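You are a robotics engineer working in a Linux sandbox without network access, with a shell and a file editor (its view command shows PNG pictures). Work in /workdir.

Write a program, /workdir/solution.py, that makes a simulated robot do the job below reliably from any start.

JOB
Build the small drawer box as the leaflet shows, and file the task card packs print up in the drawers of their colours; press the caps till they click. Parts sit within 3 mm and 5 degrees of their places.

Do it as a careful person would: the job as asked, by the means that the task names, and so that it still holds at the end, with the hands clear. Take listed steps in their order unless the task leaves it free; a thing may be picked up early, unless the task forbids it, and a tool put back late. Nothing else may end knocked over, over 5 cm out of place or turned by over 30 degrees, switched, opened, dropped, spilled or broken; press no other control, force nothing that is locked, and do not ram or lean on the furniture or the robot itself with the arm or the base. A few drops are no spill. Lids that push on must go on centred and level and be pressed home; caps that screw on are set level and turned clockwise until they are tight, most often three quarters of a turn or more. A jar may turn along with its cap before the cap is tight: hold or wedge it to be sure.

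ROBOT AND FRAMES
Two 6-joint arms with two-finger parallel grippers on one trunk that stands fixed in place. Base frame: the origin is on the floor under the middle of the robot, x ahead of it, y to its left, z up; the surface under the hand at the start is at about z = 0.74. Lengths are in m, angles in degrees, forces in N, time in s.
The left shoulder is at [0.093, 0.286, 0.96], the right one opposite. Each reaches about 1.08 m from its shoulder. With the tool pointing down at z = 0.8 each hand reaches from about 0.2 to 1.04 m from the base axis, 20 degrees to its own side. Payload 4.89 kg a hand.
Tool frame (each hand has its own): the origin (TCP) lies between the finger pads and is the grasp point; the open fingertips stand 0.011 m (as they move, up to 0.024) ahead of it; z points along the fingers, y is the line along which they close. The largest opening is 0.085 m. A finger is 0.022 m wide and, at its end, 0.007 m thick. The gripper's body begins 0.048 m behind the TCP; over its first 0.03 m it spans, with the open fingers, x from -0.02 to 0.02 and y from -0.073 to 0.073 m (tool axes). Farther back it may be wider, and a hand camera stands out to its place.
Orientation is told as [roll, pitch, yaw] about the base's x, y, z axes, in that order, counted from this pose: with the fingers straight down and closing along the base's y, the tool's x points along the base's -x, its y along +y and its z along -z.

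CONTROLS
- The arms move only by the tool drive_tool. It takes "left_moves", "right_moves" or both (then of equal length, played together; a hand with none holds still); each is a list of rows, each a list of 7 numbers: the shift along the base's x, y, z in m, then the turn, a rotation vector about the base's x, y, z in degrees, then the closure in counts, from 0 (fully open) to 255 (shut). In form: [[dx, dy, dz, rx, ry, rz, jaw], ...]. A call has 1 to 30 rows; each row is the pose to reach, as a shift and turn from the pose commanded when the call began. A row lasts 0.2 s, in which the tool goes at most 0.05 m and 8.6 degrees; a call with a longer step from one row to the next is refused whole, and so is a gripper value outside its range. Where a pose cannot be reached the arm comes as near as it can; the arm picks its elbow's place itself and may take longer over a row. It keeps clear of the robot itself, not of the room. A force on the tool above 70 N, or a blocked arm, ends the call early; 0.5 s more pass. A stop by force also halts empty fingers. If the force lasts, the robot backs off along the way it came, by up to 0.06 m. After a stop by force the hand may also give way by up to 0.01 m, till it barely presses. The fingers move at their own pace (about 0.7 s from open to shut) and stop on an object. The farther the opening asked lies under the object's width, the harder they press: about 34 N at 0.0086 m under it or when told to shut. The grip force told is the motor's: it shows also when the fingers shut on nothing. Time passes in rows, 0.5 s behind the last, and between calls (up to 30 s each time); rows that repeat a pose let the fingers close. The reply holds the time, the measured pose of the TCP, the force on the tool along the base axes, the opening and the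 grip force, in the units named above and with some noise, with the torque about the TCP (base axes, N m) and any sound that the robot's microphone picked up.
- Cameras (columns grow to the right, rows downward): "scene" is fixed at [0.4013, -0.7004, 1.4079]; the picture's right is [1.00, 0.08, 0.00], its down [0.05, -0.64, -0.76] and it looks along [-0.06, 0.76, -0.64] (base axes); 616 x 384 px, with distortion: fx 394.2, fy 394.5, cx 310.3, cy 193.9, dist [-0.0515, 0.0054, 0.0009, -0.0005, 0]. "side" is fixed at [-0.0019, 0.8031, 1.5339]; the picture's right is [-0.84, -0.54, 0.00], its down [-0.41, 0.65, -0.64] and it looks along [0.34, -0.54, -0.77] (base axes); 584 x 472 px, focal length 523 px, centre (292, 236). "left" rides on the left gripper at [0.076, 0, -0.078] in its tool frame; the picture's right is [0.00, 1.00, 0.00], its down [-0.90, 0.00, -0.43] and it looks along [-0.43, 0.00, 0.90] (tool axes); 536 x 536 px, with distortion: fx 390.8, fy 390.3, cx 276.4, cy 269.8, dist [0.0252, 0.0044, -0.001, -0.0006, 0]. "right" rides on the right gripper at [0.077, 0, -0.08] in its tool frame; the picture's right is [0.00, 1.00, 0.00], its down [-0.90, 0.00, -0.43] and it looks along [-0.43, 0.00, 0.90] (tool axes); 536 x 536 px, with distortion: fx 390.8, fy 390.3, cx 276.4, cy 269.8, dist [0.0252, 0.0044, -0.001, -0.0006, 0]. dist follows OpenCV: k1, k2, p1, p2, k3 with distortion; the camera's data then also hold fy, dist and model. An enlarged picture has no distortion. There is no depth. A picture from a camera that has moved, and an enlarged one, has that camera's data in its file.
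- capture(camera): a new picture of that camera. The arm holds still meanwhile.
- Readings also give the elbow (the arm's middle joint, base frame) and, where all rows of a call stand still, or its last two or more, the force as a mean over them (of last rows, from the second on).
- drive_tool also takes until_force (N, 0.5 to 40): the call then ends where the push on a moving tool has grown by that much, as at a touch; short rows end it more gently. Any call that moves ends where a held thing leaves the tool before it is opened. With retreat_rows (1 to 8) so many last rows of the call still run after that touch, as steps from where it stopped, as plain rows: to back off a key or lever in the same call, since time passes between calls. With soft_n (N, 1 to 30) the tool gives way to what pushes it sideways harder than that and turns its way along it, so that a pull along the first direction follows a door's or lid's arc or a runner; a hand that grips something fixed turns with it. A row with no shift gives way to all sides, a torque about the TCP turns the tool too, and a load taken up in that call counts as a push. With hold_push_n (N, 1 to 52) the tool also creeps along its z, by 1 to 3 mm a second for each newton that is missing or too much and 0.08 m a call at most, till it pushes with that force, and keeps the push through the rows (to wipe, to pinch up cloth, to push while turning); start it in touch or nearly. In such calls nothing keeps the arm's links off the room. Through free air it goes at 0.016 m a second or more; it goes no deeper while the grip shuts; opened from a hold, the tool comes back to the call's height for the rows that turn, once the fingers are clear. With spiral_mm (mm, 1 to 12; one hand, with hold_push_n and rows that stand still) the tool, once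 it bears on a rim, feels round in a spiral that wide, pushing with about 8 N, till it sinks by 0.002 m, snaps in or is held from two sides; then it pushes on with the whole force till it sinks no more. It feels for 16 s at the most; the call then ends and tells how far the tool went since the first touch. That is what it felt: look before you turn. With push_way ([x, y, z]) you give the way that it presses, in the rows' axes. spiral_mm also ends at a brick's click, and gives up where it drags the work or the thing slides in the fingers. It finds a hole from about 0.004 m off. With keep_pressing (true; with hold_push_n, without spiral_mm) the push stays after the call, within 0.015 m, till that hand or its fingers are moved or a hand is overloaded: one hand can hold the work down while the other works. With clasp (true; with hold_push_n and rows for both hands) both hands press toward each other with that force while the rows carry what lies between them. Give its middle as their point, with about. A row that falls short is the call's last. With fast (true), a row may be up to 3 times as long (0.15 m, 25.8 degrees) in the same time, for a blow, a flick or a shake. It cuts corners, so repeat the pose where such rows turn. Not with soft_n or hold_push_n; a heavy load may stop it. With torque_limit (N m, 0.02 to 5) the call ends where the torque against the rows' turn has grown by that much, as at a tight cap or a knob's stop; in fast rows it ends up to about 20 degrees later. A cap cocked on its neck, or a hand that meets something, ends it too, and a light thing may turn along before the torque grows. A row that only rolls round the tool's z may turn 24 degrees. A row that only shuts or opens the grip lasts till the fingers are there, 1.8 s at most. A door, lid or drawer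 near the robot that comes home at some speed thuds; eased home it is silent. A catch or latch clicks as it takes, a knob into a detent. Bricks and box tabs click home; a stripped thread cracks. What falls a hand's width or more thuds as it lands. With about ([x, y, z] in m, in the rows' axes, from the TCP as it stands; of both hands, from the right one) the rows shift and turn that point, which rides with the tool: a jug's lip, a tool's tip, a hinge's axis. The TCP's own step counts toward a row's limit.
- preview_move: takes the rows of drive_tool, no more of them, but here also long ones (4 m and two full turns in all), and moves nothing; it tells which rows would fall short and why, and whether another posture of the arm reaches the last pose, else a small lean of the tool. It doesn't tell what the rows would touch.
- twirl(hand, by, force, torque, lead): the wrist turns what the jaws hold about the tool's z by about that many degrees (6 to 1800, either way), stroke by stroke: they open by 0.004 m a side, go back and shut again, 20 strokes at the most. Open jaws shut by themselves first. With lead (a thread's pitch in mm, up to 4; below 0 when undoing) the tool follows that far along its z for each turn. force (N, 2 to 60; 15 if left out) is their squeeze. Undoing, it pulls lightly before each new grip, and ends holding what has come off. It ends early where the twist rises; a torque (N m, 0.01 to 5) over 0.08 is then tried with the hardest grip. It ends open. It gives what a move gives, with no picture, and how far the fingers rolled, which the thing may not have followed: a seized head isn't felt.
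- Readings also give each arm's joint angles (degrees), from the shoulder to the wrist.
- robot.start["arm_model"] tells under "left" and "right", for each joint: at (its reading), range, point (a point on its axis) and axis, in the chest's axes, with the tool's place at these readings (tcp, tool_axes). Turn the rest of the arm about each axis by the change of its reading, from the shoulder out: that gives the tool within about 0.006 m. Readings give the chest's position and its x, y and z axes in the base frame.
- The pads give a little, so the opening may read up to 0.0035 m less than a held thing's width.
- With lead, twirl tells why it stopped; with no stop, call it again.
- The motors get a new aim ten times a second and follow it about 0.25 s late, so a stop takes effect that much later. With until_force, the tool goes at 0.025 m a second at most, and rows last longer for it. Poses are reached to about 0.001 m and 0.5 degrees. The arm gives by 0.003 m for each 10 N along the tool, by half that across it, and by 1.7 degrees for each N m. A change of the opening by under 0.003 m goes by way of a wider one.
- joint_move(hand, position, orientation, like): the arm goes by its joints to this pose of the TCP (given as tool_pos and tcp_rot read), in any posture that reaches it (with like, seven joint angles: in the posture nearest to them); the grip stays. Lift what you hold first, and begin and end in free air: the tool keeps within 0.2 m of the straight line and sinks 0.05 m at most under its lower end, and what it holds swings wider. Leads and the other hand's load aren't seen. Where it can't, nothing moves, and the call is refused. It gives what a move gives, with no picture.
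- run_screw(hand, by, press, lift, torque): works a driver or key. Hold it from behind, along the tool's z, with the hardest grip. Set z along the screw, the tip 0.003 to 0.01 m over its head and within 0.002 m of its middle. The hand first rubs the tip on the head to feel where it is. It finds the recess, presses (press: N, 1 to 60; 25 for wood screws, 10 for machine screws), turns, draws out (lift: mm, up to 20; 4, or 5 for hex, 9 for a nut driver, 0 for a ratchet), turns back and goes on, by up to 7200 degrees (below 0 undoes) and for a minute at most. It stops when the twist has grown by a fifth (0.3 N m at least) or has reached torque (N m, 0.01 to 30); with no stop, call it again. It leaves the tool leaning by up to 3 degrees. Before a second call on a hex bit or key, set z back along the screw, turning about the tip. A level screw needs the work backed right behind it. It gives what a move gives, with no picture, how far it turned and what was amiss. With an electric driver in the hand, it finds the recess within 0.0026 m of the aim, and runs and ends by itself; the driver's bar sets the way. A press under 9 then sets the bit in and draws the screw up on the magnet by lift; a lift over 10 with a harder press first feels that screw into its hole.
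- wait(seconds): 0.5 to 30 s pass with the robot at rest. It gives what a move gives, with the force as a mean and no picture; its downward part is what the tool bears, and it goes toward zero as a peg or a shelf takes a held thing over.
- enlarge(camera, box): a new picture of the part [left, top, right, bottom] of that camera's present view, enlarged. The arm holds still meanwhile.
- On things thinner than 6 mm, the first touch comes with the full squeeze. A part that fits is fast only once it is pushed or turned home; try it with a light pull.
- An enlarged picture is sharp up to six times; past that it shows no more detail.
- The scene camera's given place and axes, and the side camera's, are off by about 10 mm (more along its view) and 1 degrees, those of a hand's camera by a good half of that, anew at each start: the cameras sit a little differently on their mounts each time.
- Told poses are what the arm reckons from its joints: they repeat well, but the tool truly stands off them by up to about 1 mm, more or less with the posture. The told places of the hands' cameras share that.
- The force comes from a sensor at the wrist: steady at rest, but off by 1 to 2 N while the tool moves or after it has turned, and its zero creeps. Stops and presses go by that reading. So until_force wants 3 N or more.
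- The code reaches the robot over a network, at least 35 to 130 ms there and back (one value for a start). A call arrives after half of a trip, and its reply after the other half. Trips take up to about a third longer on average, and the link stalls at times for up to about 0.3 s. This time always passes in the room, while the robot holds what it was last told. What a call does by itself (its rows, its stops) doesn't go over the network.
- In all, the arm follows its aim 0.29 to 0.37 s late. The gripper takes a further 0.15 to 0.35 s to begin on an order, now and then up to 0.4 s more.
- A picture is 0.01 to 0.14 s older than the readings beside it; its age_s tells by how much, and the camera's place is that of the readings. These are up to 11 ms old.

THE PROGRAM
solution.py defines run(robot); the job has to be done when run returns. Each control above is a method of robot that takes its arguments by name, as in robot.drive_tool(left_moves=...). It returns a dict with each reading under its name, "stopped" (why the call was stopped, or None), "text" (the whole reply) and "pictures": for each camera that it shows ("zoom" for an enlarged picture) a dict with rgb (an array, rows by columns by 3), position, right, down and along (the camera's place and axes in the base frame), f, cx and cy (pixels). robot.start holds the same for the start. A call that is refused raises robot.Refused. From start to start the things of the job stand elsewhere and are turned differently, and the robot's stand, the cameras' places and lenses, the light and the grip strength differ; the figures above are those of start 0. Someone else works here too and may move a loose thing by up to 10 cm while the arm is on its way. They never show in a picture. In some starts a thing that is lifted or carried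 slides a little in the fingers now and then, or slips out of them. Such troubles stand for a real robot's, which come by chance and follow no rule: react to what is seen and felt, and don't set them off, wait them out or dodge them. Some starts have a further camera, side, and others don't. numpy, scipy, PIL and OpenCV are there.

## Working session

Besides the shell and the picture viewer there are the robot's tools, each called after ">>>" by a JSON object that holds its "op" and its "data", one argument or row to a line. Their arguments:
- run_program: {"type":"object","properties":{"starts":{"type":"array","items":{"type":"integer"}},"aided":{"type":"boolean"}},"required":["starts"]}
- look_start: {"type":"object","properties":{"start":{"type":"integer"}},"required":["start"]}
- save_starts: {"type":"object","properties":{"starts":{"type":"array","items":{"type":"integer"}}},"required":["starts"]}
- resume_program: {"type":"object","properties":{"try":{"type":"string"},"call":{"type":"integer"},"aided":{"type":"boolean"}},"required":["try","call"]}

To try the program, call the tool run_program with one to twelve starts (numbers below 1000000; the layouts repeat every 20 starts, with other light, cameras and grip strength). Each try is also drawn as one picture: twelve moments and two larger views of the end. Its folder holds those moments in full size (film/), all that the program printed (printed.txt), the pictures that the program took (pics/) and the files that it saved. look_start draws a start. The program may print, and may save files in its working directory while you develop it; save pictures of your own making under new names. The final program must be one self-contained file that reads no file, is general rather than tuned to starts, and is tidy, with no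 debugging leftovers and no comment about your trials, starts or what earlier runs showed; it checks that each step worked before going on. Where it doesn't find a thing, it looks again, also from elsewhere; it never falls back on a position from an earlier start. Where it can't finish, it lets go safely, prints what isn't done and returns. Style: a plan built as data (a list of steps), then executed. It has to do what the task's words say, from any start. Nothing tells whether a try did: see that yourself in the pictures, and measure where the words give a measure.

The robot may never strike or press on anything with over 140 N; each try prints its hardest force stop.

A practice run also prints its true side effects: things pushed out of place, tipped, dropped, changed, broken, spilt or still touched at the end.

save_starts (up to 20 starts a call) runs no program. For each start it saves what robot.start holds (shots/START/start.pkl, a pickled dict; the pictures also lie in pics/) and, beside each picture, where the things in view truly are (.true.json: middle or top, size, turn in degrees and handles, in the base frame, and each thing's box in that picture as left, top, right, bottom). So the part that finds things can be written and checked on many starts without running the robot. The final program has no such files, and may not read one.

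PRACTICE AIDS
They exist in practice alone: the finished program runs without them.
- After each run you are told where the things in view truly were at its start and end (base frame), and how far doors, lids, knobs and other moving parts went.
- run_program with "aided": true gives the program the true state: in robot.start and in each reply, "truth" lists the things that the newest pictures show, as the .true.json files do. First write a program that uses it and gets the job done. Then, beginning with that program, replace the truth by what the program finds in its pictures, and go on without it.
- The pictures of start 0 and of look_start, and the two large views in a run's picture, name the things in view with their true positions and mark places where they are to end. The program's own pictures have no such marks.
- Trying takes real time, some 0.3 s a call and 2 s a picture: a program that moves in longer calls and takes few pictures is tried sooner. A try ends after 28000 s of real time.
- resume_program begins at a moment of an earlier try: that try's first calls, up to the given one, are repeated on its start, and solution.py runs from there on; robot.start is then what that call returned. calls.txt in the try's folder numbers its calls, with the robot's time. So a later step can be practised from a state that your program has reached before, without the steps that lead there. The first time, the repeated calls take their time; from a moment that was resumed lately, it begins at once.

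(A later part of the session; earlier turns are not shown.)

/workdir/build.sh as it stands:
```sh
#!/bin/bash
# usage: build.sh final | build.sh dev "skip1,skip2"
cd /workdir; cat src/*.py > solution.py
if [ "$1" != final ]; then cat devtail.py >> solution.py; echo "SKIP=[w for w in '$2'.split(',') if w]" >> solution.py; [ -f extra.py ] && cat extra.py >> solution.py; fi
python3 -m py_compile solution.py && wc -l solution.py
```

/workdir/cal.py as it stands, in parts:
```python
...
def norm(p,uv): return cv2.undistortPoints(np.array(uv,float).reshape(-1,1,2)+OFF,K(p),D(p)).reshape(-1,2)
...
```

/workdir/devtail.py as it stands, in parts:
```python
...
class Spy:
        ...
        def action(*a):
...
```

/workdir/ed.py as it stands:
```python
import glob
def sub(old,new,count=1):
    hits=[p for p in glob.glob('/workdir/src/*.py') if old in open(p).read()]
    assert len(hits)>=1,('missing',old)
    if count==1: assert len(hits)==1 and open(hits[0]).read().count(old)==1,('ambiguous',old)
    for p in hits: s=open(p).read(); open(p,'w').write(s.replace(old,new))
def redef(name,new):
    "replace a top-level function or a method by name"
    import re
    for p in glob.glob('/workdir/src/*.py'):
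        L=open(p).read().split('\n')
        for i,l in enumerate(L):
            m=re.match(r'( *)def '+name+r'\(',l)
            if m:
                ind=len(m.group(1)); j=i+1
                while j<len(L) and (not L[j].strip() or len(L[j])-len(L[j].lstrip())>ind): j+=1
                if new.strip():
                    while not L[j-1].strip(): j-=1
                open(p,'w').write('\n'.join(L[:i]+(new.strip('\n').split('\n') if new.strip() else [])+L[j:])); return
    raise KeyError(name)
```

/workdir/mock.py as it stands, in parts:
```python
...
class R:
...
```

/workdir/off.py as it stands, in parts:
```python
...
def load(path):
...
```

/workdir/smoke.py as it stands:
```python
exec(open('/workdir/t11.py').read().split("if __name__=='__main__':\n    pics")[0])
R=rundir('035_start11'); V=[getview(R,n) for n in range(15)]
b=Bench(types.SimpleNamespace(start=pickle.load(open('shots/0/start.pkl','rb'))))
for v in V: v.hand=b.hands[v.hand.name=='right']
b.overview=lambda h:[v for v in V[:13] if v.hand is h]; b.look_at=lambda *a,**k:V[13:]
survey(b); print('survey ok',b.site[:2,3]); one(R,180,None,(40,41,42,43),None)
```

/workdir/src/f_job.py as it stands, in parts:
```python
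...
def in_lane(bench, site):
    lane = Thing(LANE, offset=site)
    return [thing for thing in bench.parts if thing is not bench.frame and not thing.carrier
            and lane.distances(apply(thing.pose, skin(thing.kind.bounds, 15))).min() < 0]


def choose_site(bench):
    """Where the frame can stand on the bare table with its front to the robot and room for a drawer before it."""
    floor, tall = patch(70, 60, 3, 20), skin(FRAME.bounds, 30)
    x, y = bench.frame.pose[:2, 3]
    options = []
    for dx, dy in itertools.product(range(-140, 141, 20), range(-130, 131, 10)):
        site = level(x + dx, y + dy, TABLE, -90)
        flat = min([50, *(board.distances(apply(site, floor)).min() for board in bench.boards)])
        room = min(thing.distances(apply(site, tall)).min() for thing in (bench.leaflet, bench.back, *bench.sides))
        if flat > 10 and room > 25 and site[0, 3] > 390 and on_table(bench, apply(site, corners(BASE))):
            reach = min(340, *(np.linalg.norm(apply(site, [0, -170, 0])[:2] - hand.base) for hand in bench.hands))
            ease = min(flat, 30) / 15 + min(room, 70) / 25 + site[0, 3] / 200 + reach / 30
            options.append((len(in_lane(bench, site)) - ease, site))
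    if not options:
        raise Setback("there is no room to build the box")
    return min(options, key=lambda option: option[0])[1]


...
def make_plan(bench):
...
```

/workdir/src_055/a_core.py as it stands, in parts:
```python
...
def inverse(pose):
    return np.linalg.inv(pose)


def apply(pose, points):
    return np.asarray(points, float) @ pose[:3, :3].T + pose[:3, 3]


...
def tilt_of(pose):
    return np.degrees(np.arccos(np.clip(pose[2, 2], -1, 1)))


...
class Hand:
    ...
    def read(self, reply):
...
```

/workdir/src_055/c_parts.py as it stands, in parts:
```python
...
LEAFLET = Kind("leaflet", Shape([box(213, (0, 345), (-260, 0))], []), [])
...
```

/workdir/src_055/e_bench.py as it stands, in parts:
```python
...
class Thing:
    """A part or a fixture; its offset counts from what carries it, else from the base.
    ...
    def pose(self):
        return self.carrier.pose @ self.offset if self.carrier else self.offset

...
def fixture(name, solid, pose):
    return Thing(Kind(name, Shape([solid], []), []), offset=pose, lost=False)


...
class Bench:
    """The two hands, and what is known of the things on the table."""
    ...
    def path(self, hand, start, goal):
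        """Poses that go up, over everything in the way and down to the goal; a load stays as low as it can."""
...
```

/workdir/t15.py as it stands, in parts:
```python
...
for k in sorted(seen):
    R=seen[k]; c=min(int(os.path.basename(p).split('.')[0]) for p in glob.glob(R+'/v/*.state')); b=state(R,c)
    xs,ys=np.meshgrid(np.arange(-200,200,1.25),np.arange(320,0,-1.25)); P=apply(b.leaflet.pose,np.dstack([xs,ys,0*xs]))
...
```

```bash
cd /workdir && python3 - <<'E'
import cv2,glob,numpy as np,os
ims=[]
for d in sorted(glob.glob('runs/055_start*')):
    fs=sorted(glob.glob(d+'/pics/*.png'),key=lambda f:int(os.path.basename(f).split('_')[0]))
    for f in ([f for f in fs if 'zoom' not in f][-1],fs[-1]):
        im=cv2.resize(cv2.imread(f),(300,300)); im=np.clip(255*(im/255.)**.7,0,255).astype(np.uint8)
        cv2.putText(im,d[-4:]+' '+os.path.basename(f)[:-4],(4,16),0,.5,(0,255,255),1); ims.append(im)
a=ims[0::2]; b=ims[1::2]
cv2.imwrite('v/m.png',np.vstack([np.hstack(a[:5]),np.hstack(b[:5]),np.hstack(a[5:]),np.hstack(b[5:])]))
T={1041:((478,-3,-89),[(480,-27),(478,23),(478,-30),(476,22),(477,-27),(476,23),(478,23),(479,-28)]),
1043:((605,195,-90),[(606,220),(606,169),(604,168),(604,221),(605,168),(606,220),(606,169),(607,219)]),
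1044:((478,201,-90),[(479,225),(478,175),(477,226),(477,175),(478,177),(477,227),(479,176),(478,226)]),
1046:((505,125,-90),[(504,150),(505,99),(503,150),(503,101),(504,100),(504,150),(505,99),(505,149)]),
1048:((550,176,-90),[(551,202),(550,151),(550,151),(550,201),(549,151),(550,203),(550,202),(551,151)]),
1049:((496,26,-91),[(497,51),(496,1),(495,0),(496,51),(496,52),(494,1),(497,2),(497,52)]),
1052:((469,29,-92),[(471,53),(469,3),(466,2),(469,53),(468,3),(468,54),(470,55),(470,3)]),
1053:((487,145,-90),[(487,120),(488,171),(486,119),(487,170),(485,170),(485,120),(488,170),(487,119)]),
1055:((521,15,-90),[(522,-10),(521,40),(519,-11),(520,39),(519,40),(519,-9),(521,-11),(520,40)]),
1057:((476,70,-91),[(479,95),(478,44),(477,94),(477,45),(477,46),(477,95),(480,94),(480,44)])}
for s,((x,y,a),P) in T.items():
    t=np.radians(a+90); R=np.array([[np.cos(t),np.sin(t)],[-np.sin(t),np.cos(t)]])
    Q=(np.array(P)-[x,y])@R.T; Q[:,1]=np.abs(Q[:,1])-25.5
    print(s,np.round(Q[:,0],1),np.round(np.linalg.norm(Q,axis=1).max(),1))
E
grep -n "^DRAWER =\|^PACK =" -A6 src/c_parts.py | cut -c1-190; grep -n "def centred" -A8 src/f_job.py;  python3 - <<'E'
import json,glob
for t in json.load(open(glob.glob('/workdir/shots/17/pics/*scene.true.json')[0])) if 1 else []:
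    if isinstance(t,dict) and ('blue' in t['name'] or 'frame' in t['name']): print({k:v for k,v in t.items() if k!='box'})
E
```

```text
1041 [ 1.6  0.5 -0.5 -1.6 -1.4 -1.5  0.5  0.6] 2.2
1043 [ 1.  1. -1. -1.  0.  1.  1.  2.] 2.5
1044 [ 1.  0. -1. -1.  0. -1.  1.  0.] 1.8
1046 [-1.  0. -2. -2. -1. -1.  0.  0.] 2.5
1048 [ 1.  0.  0.  0. -1.  0.  0.  1.] 1.5
1049 [ 0.6  0.4 -0.5 -0.4 -0.5 -1.6  1.4  0.5] 2.1
1052 [ 1.2  0.9 -2.1 -0.8 -0.1 -1.9  0.1  1.9] 2.6
1053 [ 0.  1. -1.  0. -2. -2.  1.  0.] 2.1
1055 [ 1.  0. -2. -1. -2. -2.  0. -1.] 2.5
1057 [2.6 2.5 0.6 1.4 1.4 0.6 3.6 4.5] 4.5
117:DRAWER = Kind("drawer", Shape(
118-    [*WALLS, box(52.5, 43.75, (0, 4.7)), box(1.5, 43.75, (0, 16.25)), box(4.5, (-61.25, -51.75), (9.5, 18.5))],
119-    [*edges(box(52.5, 43.75, (0, RIM))), *border(49.5, 40.75, RIM), *mirrored([((1.5, -40, 16.25), (1.5, 40, 16.25))]),
120-     *mirrored(border((1.5, 49.5), 40.75, 4.7)), *KNOB_LINES * 2]),
121-    [("strong", True, dots(border(46, 37, 22) + border(20, 15, 22))), ("strong", False, dots(border(60, 51, 16)))],
122-    (*FLIPS[1:], *(turn(z=90) @ flip for flip in FLIPS)))
123-
124:PACK = Kind("pack", Shape([box(20, 35, (0, 18))], edges(box(20, 35, (0, 18)), *mirrored([box(20, (7, 7), (0, 18))], 1)), 2),
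125-            [("strong", True, patch(16, 4, 18)), *(("pale", True, part) for part in mirrored([patch(16, (12, 31), 18)], 1)),
126-             ("strong", False, dots(border(27, 14, 18), 6))])
127-
128-LID = box(70, 56, (0, 5))
129-PLATE = Kind("top plate", Shape(
130-    [LID, box(30, 6, (19, 26)), *mirrored([box((22, 30), 5.5, (5, 19))])],
502:def centred(bench, pack, drawer):
503-    return filed(bench, pack, drawer) and lies_at(pack, pocket_of(pack), *((1.8, 3) if drawer.offset[1, 3] < -2.5 else (3, 5)))
504-
505-
506-def shut_drawer(bench, drawer, shelf):
507-    """Pushes the drawer home with a fingertip on each side of its knob.
508-
509-    The fingers rise on the way, or the sagging drawer would jam; they go briskly, or the packs would creep.
510-    """
```

View /workdir/v/m.png

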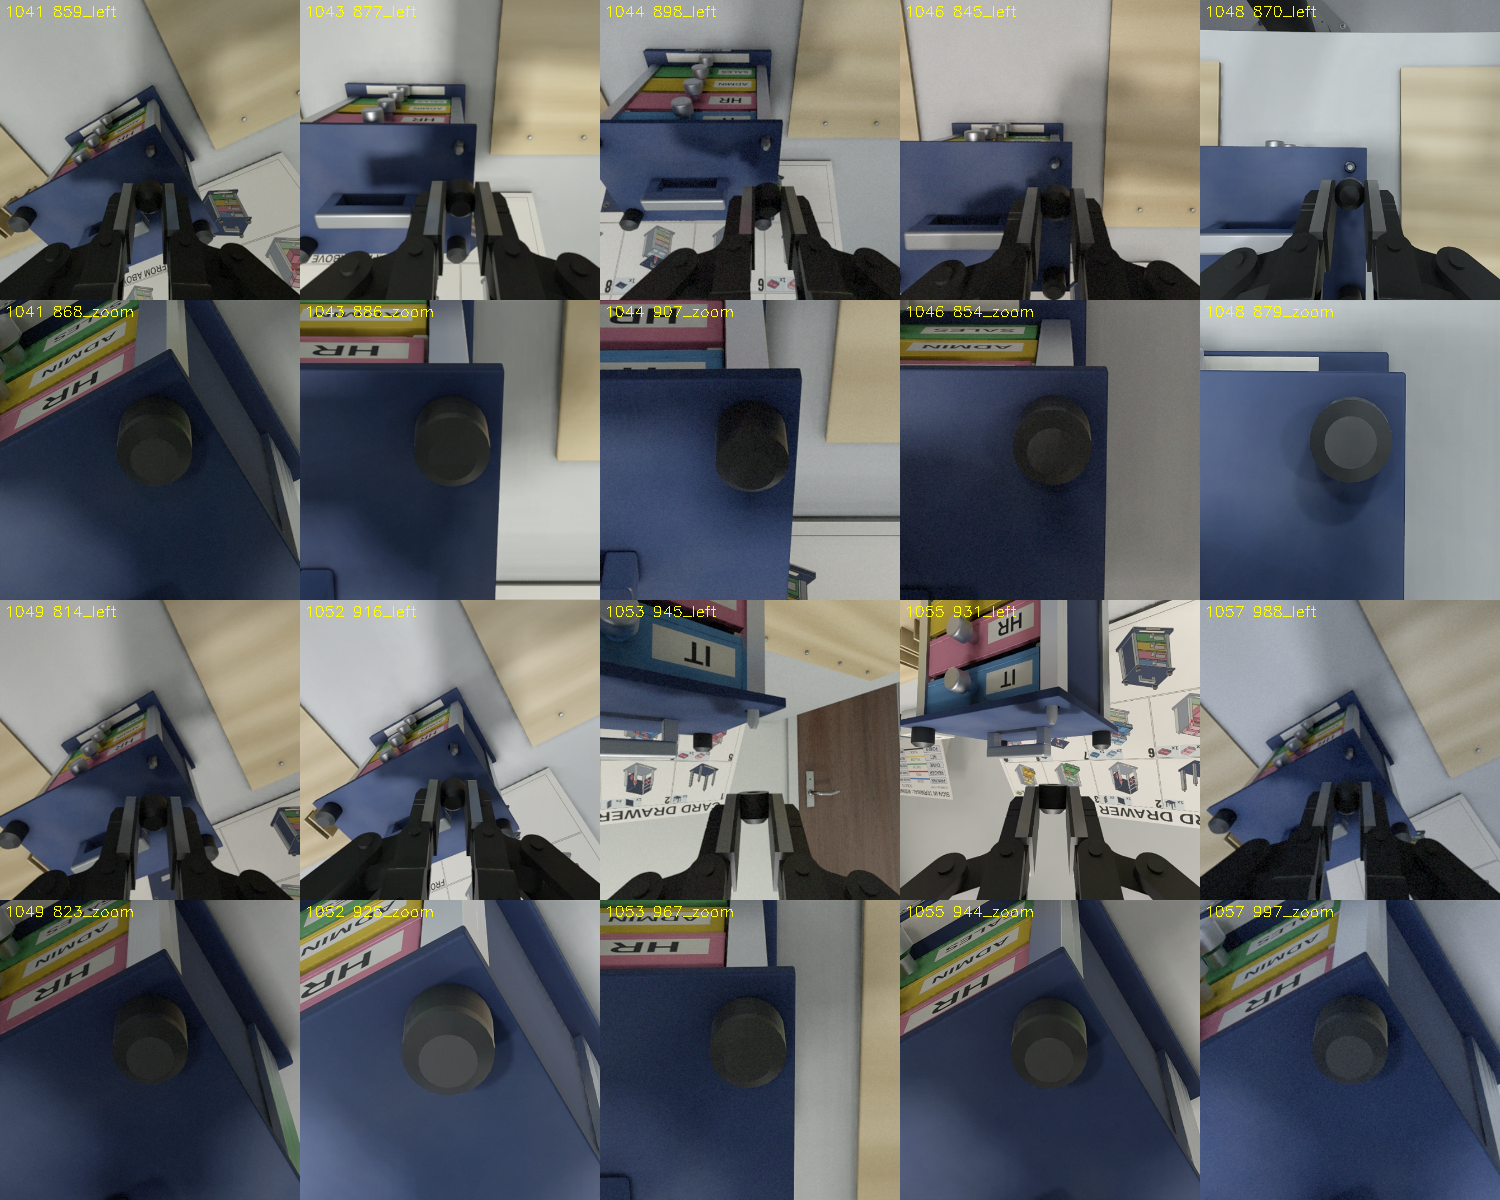

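```bash
cd /workdir && nproc; ls st | tr '\n' ' '; cat mock.py | head -60; cat mkstate.py | head -20; for f in runs/0[45]*_start*/printed.txt; do n=$(grep -c "cap is out of reach" $f); [ $n -gt 0 ] && echo -n "$(dirname $f | cut -d/ -f2):$n:$(grep -c 'cap.*slipped\|harness' $f) "; done; echo
```

```text
2
0.pkl 1.pkl 2.pkl 3.pkl 4.pkl 5.pkl 6.pkl 7.pkl 8.pkl 9.pkl exec(open('off.py').read())
import traceback
class R:
    class Refused(Exception): pass
    def __init__(s): s.start=pickle.load(open('shots/0/start.pkl','rb')); s.st=dict(s.start); s.rows=0
    def preview_move(s,**k): return {'text':''}
    def drive_tool(s,**k):
        n='left' if 'left_moves' in k else 'right'; rows=np.array(k[n+'_moves']); r=rows[-1]; s.rows+=len(rows)
        assert np.linalg.norm(np.diff(np.vstack([[0,0,0],rows[:,:3]]),axis=0),axis=1).max()<=0.05
        Rs=Rotation.from_rotvec(np.vstack([[0,0,0],rows[:,3:6]]),degrees=True); assert np.degrees((Rs[1:]*Rs[:-1].inv()).magnitude()).max()<=8.6
        s.st[n+'_tool_pos']=np.array(s.st[n+'_tool_pos'])+r[:3]
        s.st[n+'_tcp_rot']=(Rs[-1]*Rotation.from_euler('xyz',s.st[n+'_tcp_rot'],degrees=True)).as_euler('xyz',degrees=True)
        g=np.interp(r[6],[0,60,130,200,255],[85.3,65.2,42.3,18.4,0])
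        if r[6]==255:
            g=s.st[n+'_finger_gap']*1000; f=sys._getframe(1)
            while f and not isinstance(f.f_locals.get('grip'),Grip): f=f.f_back
            if f: g=f.f_locals['grip'].width-1
        s.st[n+'_finger_gap']=g/1000; s.st['heard']='snap' if k.get('until_force')==14 else None; return s.st
def state(s):
    r=R(); b=Bench(r); d=pickle.load(open(f'st/{s}.pkl','rb'))
    for t,p in zip(b.parts,d['parts']): t.put(p)
    fx=[fixture(*f) for f in d['fix']]; b.leaflet,b.boards=fx[0],fx[1:]
    b.area=table_area(b); return r,b
Hand.look=lambda s,p=None: types.SimpleNamespace(hand=s)
_la=lay_aside
def lay_aside(b,t,*a): ASIDE.append(t.name); _la(b,t,*a)
Bench.confirm=lambda b,t,*a,**k: setattr(t,"lost",False) or True
Bench.check_load=lambda *a,**k: True
fit=lambda shape,guess,*a,**k: Fit(guess,1.0)
def plan_view(b,S=.4):
    im=np.full((int(760*S),int(1320*S),3),200,'u1'); P=lambda p: np.int32(np.c_[700-p[:,1],920-p[:,0]]*S)
    col={'green':(0,160,0),'yellow':(0,210,240),'pink':(160,100,240),'blue':(230,140,40),None:(70,20,20)}
    for t in b.boards: cv2.fillConvexPoly(im,cv2.convexHull(P(t.hull())),(140,180,210))
    L=apply(b.leaflet.pose,patch(b.leaflet.kind.bounds[:,0],b.leaflet.kind.bounds[:,1],0,5)); cv2.fillConvexPoly(im,cv2.convexHull(P(L[L[:,2]>740])),(255,255,255))
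    cv2.polylines(im,[P(b.area[:,0])],True,(90,90,90))
    for t in b.parts: cv2.fillConvexPoly(im,cv2.convexHull(P(t.hull())),col[t.colour])
    if b.site is not None: cv2.polylines(im,[cv2.convexHull(P(apply(b.site,corners(LANE.bounds))))],True,(0,0,255))
    return im
if __name__=='__main__':
    ims=[]
    for s in map(int,sys.argv[1:]):
        r,b=state(s); t0=time.time(); out=''; ASIDE=[]
        try: b.site=choose_site(b); out=[t.name for t in in_lane(b,b.site)]
        except Setback as e: print(e)
        ims.append(plan_view(b))
        for st in make_plan(b)[3:]:
            try: st.action(b,*st.arguments)
            except Exception as e: print(s,"FAIL",st.text,repr(e),[vec(a.pose) for a in st.arguments if isinstance(a,Thing)],vec(b.frame.pose)); break
        print(s,len(out),ASIDE,b.site[:2,3],'rows',r.rows,'cpu',round(time.time()-t0))
    sheet(ims,3)
exec(open('off.py').read())
class R: start=pickle.load(open('shots/0/start.pkl','rb'))
for s in map(int,sys.argv[1:]):
    H,V=load(f'runs/008_start{s}/views.pkl'); b=Bench(R); sp=V[0].d['spots']
    b.leaflet=find_leaflet(sp,V)
    b.look_at=lambda t,*a,**k: clearest(t.kind,t.pose,V)
    for name,things in itertools.groupby(b.parts,lambda t:t.name):
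        things=list(things)
        if not b.spot(things,V):
            print(s,'missing',name)
            if name=='side panel': things[1].put(shift(0,-80*np.sign(things[0].pose[1,3]-b.back.pose[1,3]),0)@things[0].pose)
    b.boards=find_boards(V,b.frame.pose[:2,3])
    pickle.dump(dict(parts=[t.pose for t in b.parts],fix=[(t.name,t.kind.bounds,t.pose) for t in [b.leaflet]+b.boards]),open(f'st/{s}.pkl','wb'))
043_start17:1:0 049_start1011:8:0 049_start1017:2:0 049_start1018:1:0 050_start577:2:0 053_start1032:4:1 053_start1037:2:0 055_start1057:2:0 
```

```bash
cd /workdir && cat > t27.py <<'E'
exec(open('mock.py').read().split("if __name__")[0])
import glob,os,re
def first_state(L):
    for d in sorted(glob.glob('runs/0[345]*_start*'),reverse=True):
        if int(d.split('start')[1])%20!=L: continue
        fs=sorted(glob.glob(d+'/v/*.state'),key=lambda f:int(re.sub(r'\D','',os.path.basename(f)) or 9999))
        if fs and int(re.sub(r'\D','',os.path.basename(fs[0])) or 9999)<200 and len(open(d+'/calls.txt').readlines())>100:
            x=pickle.load(open(fs[0],'rb'))
            if 'racks' in x and all(c is None for _,c,_ in x['parts']): return fs[0],x
def bench(L):
    f,d=first_state(L); r=R(); b=Bench(r)
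    for t,(o,c,l) in zip(b.parts,d['parts']): t.offset,t.carrier,t.lost=o,None,False
    b.leaflet=Thing(LEAFLET,offset=d['leaflet'],lost=False); b.boards=[fixture(*x) for x in d['boards']]; b.site,b.area=d['site'],d['area']; b.racks=[fixture(*x) for x in d['racks']]
    return f,r,b
if __name__=='__main__':
  for L in range(20):
    try: f,r,b=bench(L)
    except Exception as e: print(L,repr(e)); continue
    P=[apply(inverse(b.site),c.pose[:3,3])[:2] for c in b.caps]
    print(L,f[5:18],b.site[:2,3].round(),'leaflet',round(b.leaflet.pose[0,3]),[(p.round().tolist(),round(tilt_of(c.pose))) for p,c in zip(P,b.caps) if np.linalg.norm(p)<230])
E
python3 t27.py
```

```text
0 052_start580/ [444. 110.] leaflet 576 [([-115.0, 69.0], 0), ([-13.0, -87.0], 0)]
1 048_start561/ [477.  -2.] leaflet 583 [([-188.0, 22.0], 0)]
2 052_start582/ [493.  98.] leaflet 598 [([33.0, -124.0], 0), ([-112.0, 74.0], 0)]
3 052_start583/ [608. 194.] leaflet 700 []
4 048_start564/ [480. 200.] leaflet 581 [([-114.0, 46.0], 0)]
5 052_start585/ [518.  96.] leaflet 649 [([-193.0, 38.0], 0)]
6 052_start586/ [544. 143.] leaflet 646 [([-110.0, -134.0], 1), ([98.0, 49.0], 0), ([-144.0, 59.0], 1)]
7 048_start567/ [497. 150.] leaflet 585 [([-166.0, -124.0], 0), ([-121.0, -58.0], 0), ([81.0, -170.0], 0)]
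8 052_start588/ [551. 176.] leaflet 739 [([-99.0, -59.0], 0), ([-93.0, 96.0], 0)]
9 052_start589/ [495.  25.] leaflet 669 [([-3.0, -38.0], 0)]
10 050_start570/ [580.  91.] leaflet 704 []
11 050_start571/ [454.  25.] leaflet 601 []
12 050_start572/ [471.  26.] leaflet 586 [([-140.0, -80.0], 1)]
13 052_start593/ [488. 145.] leaflet 634 [([-97.0, -116.0], 90)]
14 052_start594/ [488.   4.] leaflet 625 [([79.0, -100.0], 0), ([-89.0, -177.0], 0)]
15 050_start575/ [523.  14.] leaflet 629 []
16 050_start576/ [532. 100.] leaflet 646 [([-139.0, 23.0], 0), ([83.0, -143.0], 0)]
17 052_start597/ [513.  70.] leaflet 650 [([-128.0, -19.0], 0), ([9.0, 96.0], 0)]
18 050_start578/ [643. 190.] leaflet 735 [([-165.0, -97.0], 0)]
19 050_start579/ [508. -34.] leaflet 645 []
```

```bash
cd /workdir && cat > t28.py <<'E'
exec(open('t27.py').read().split("if __name__=='__main__':\n  for")[0])
if sys.argv[1]=='sites':
    print([tuple(choose_site(bench(L)[2])[:2,3].round().astype(int).tolist()) for L in range(20)])
else:
    f,r,b=bench(17); ASIDE=[]; b.site=choose_site(b); print(b.site[:2,3],[t.name for t in in_lane(b,b.site)]); t0=time.time()
    def draw_box_forward(b): print('PUSH')
    for st in make_plan(b)[3:]:
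        if st.done(b,*st.arguments): continue
        try: st.action(b,*st.arguments)
        except Exception as e: print("FAIL",st.text,repr(e)); break
    print(ASIDE,'rows',r.rows,round(time.time()-t0))
E
python3 t28.py sites; cat > /tmp/e.py <<'E'
import sys; sys.path.insert(0,'/workdir')
from ed import *
sub('''def choose_site(bench):
''','''def squeeze(bench, site):
    """How much room the hand would lack to reach the caps that lie behind a box at this site."""
    places = apply(inverse(site), [cap.pose[:3, 3] for cap in bench.caps])
    return sum(max(0, 135 - y) for x, y, _ in places if abs(x) < 80 and y > 56)


def choose_site(bench):
''')
sub("options.append((len(in_lane(bench, site)) - ease, site))","options.append((len(in_lane(bench, site)) + squeeze(bench, site) / 8 - ease, site))")
E
python3 /tmp/e.py && ./build.sh final && (python3 t28.py sites & timeout 170 python3 t28.py 17; wait)
```

```text
[(444, 110), (477, -2), (493, 98), (608, 194), (480, 200), (518, 96), (544, 143), (497, 150), (551, 176), (495, 25), (580, 91), (454, 25), (471, 26), (488, 145), (488, 4), (523, 14), (532, 100), (513, 70), (643, 190), (508, -34)]
2174 solution.py
[(444, 110), (477, -2), (493, 98), (608, 194), (480, 200), (518, 96), (544, 143), (497, 150), (551, 176), (495, 25), (580, 91), (454, 25), (471, 26), (488, 145), (488, 4), (523, 14), (532, 100), (473, 60), (643, 190), (508, -34)]
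[473.03  60.11] ['yellow pack']
['yellow pack'] rows 3194 15
```

```bash
cd /workdir && cp solution.py final_056.py && python3 smoke.py && diff final_055.py final_056.py
```

```text
survey ok [454.03  24.94]
035_start11 180 side panel True 3s err [   1. -180.   -0.] tilt 18 0.47/1787 c15 e12 | 0.87/1785 c1 e1
1555a1556,1561
> def squeeze(bench, site):
>     """How much room the hand would lack to reach the caps that lie behind a box at this site."""
>     places = apply(inverse(site), [cap.pose[:3, 3] for cap in bench.caps])
>     return sum(max(0, 135 - y) for x, y, _ in places if abs(x) < 80 and y > 56)
> 
> 
1568c1574
<             options.append((len(in_lane(bench, site)) - ease, site))
---
>             options.append((len(in_lane(bench, site)) + squeeze(bench, site) / 8 - ease, site))
```

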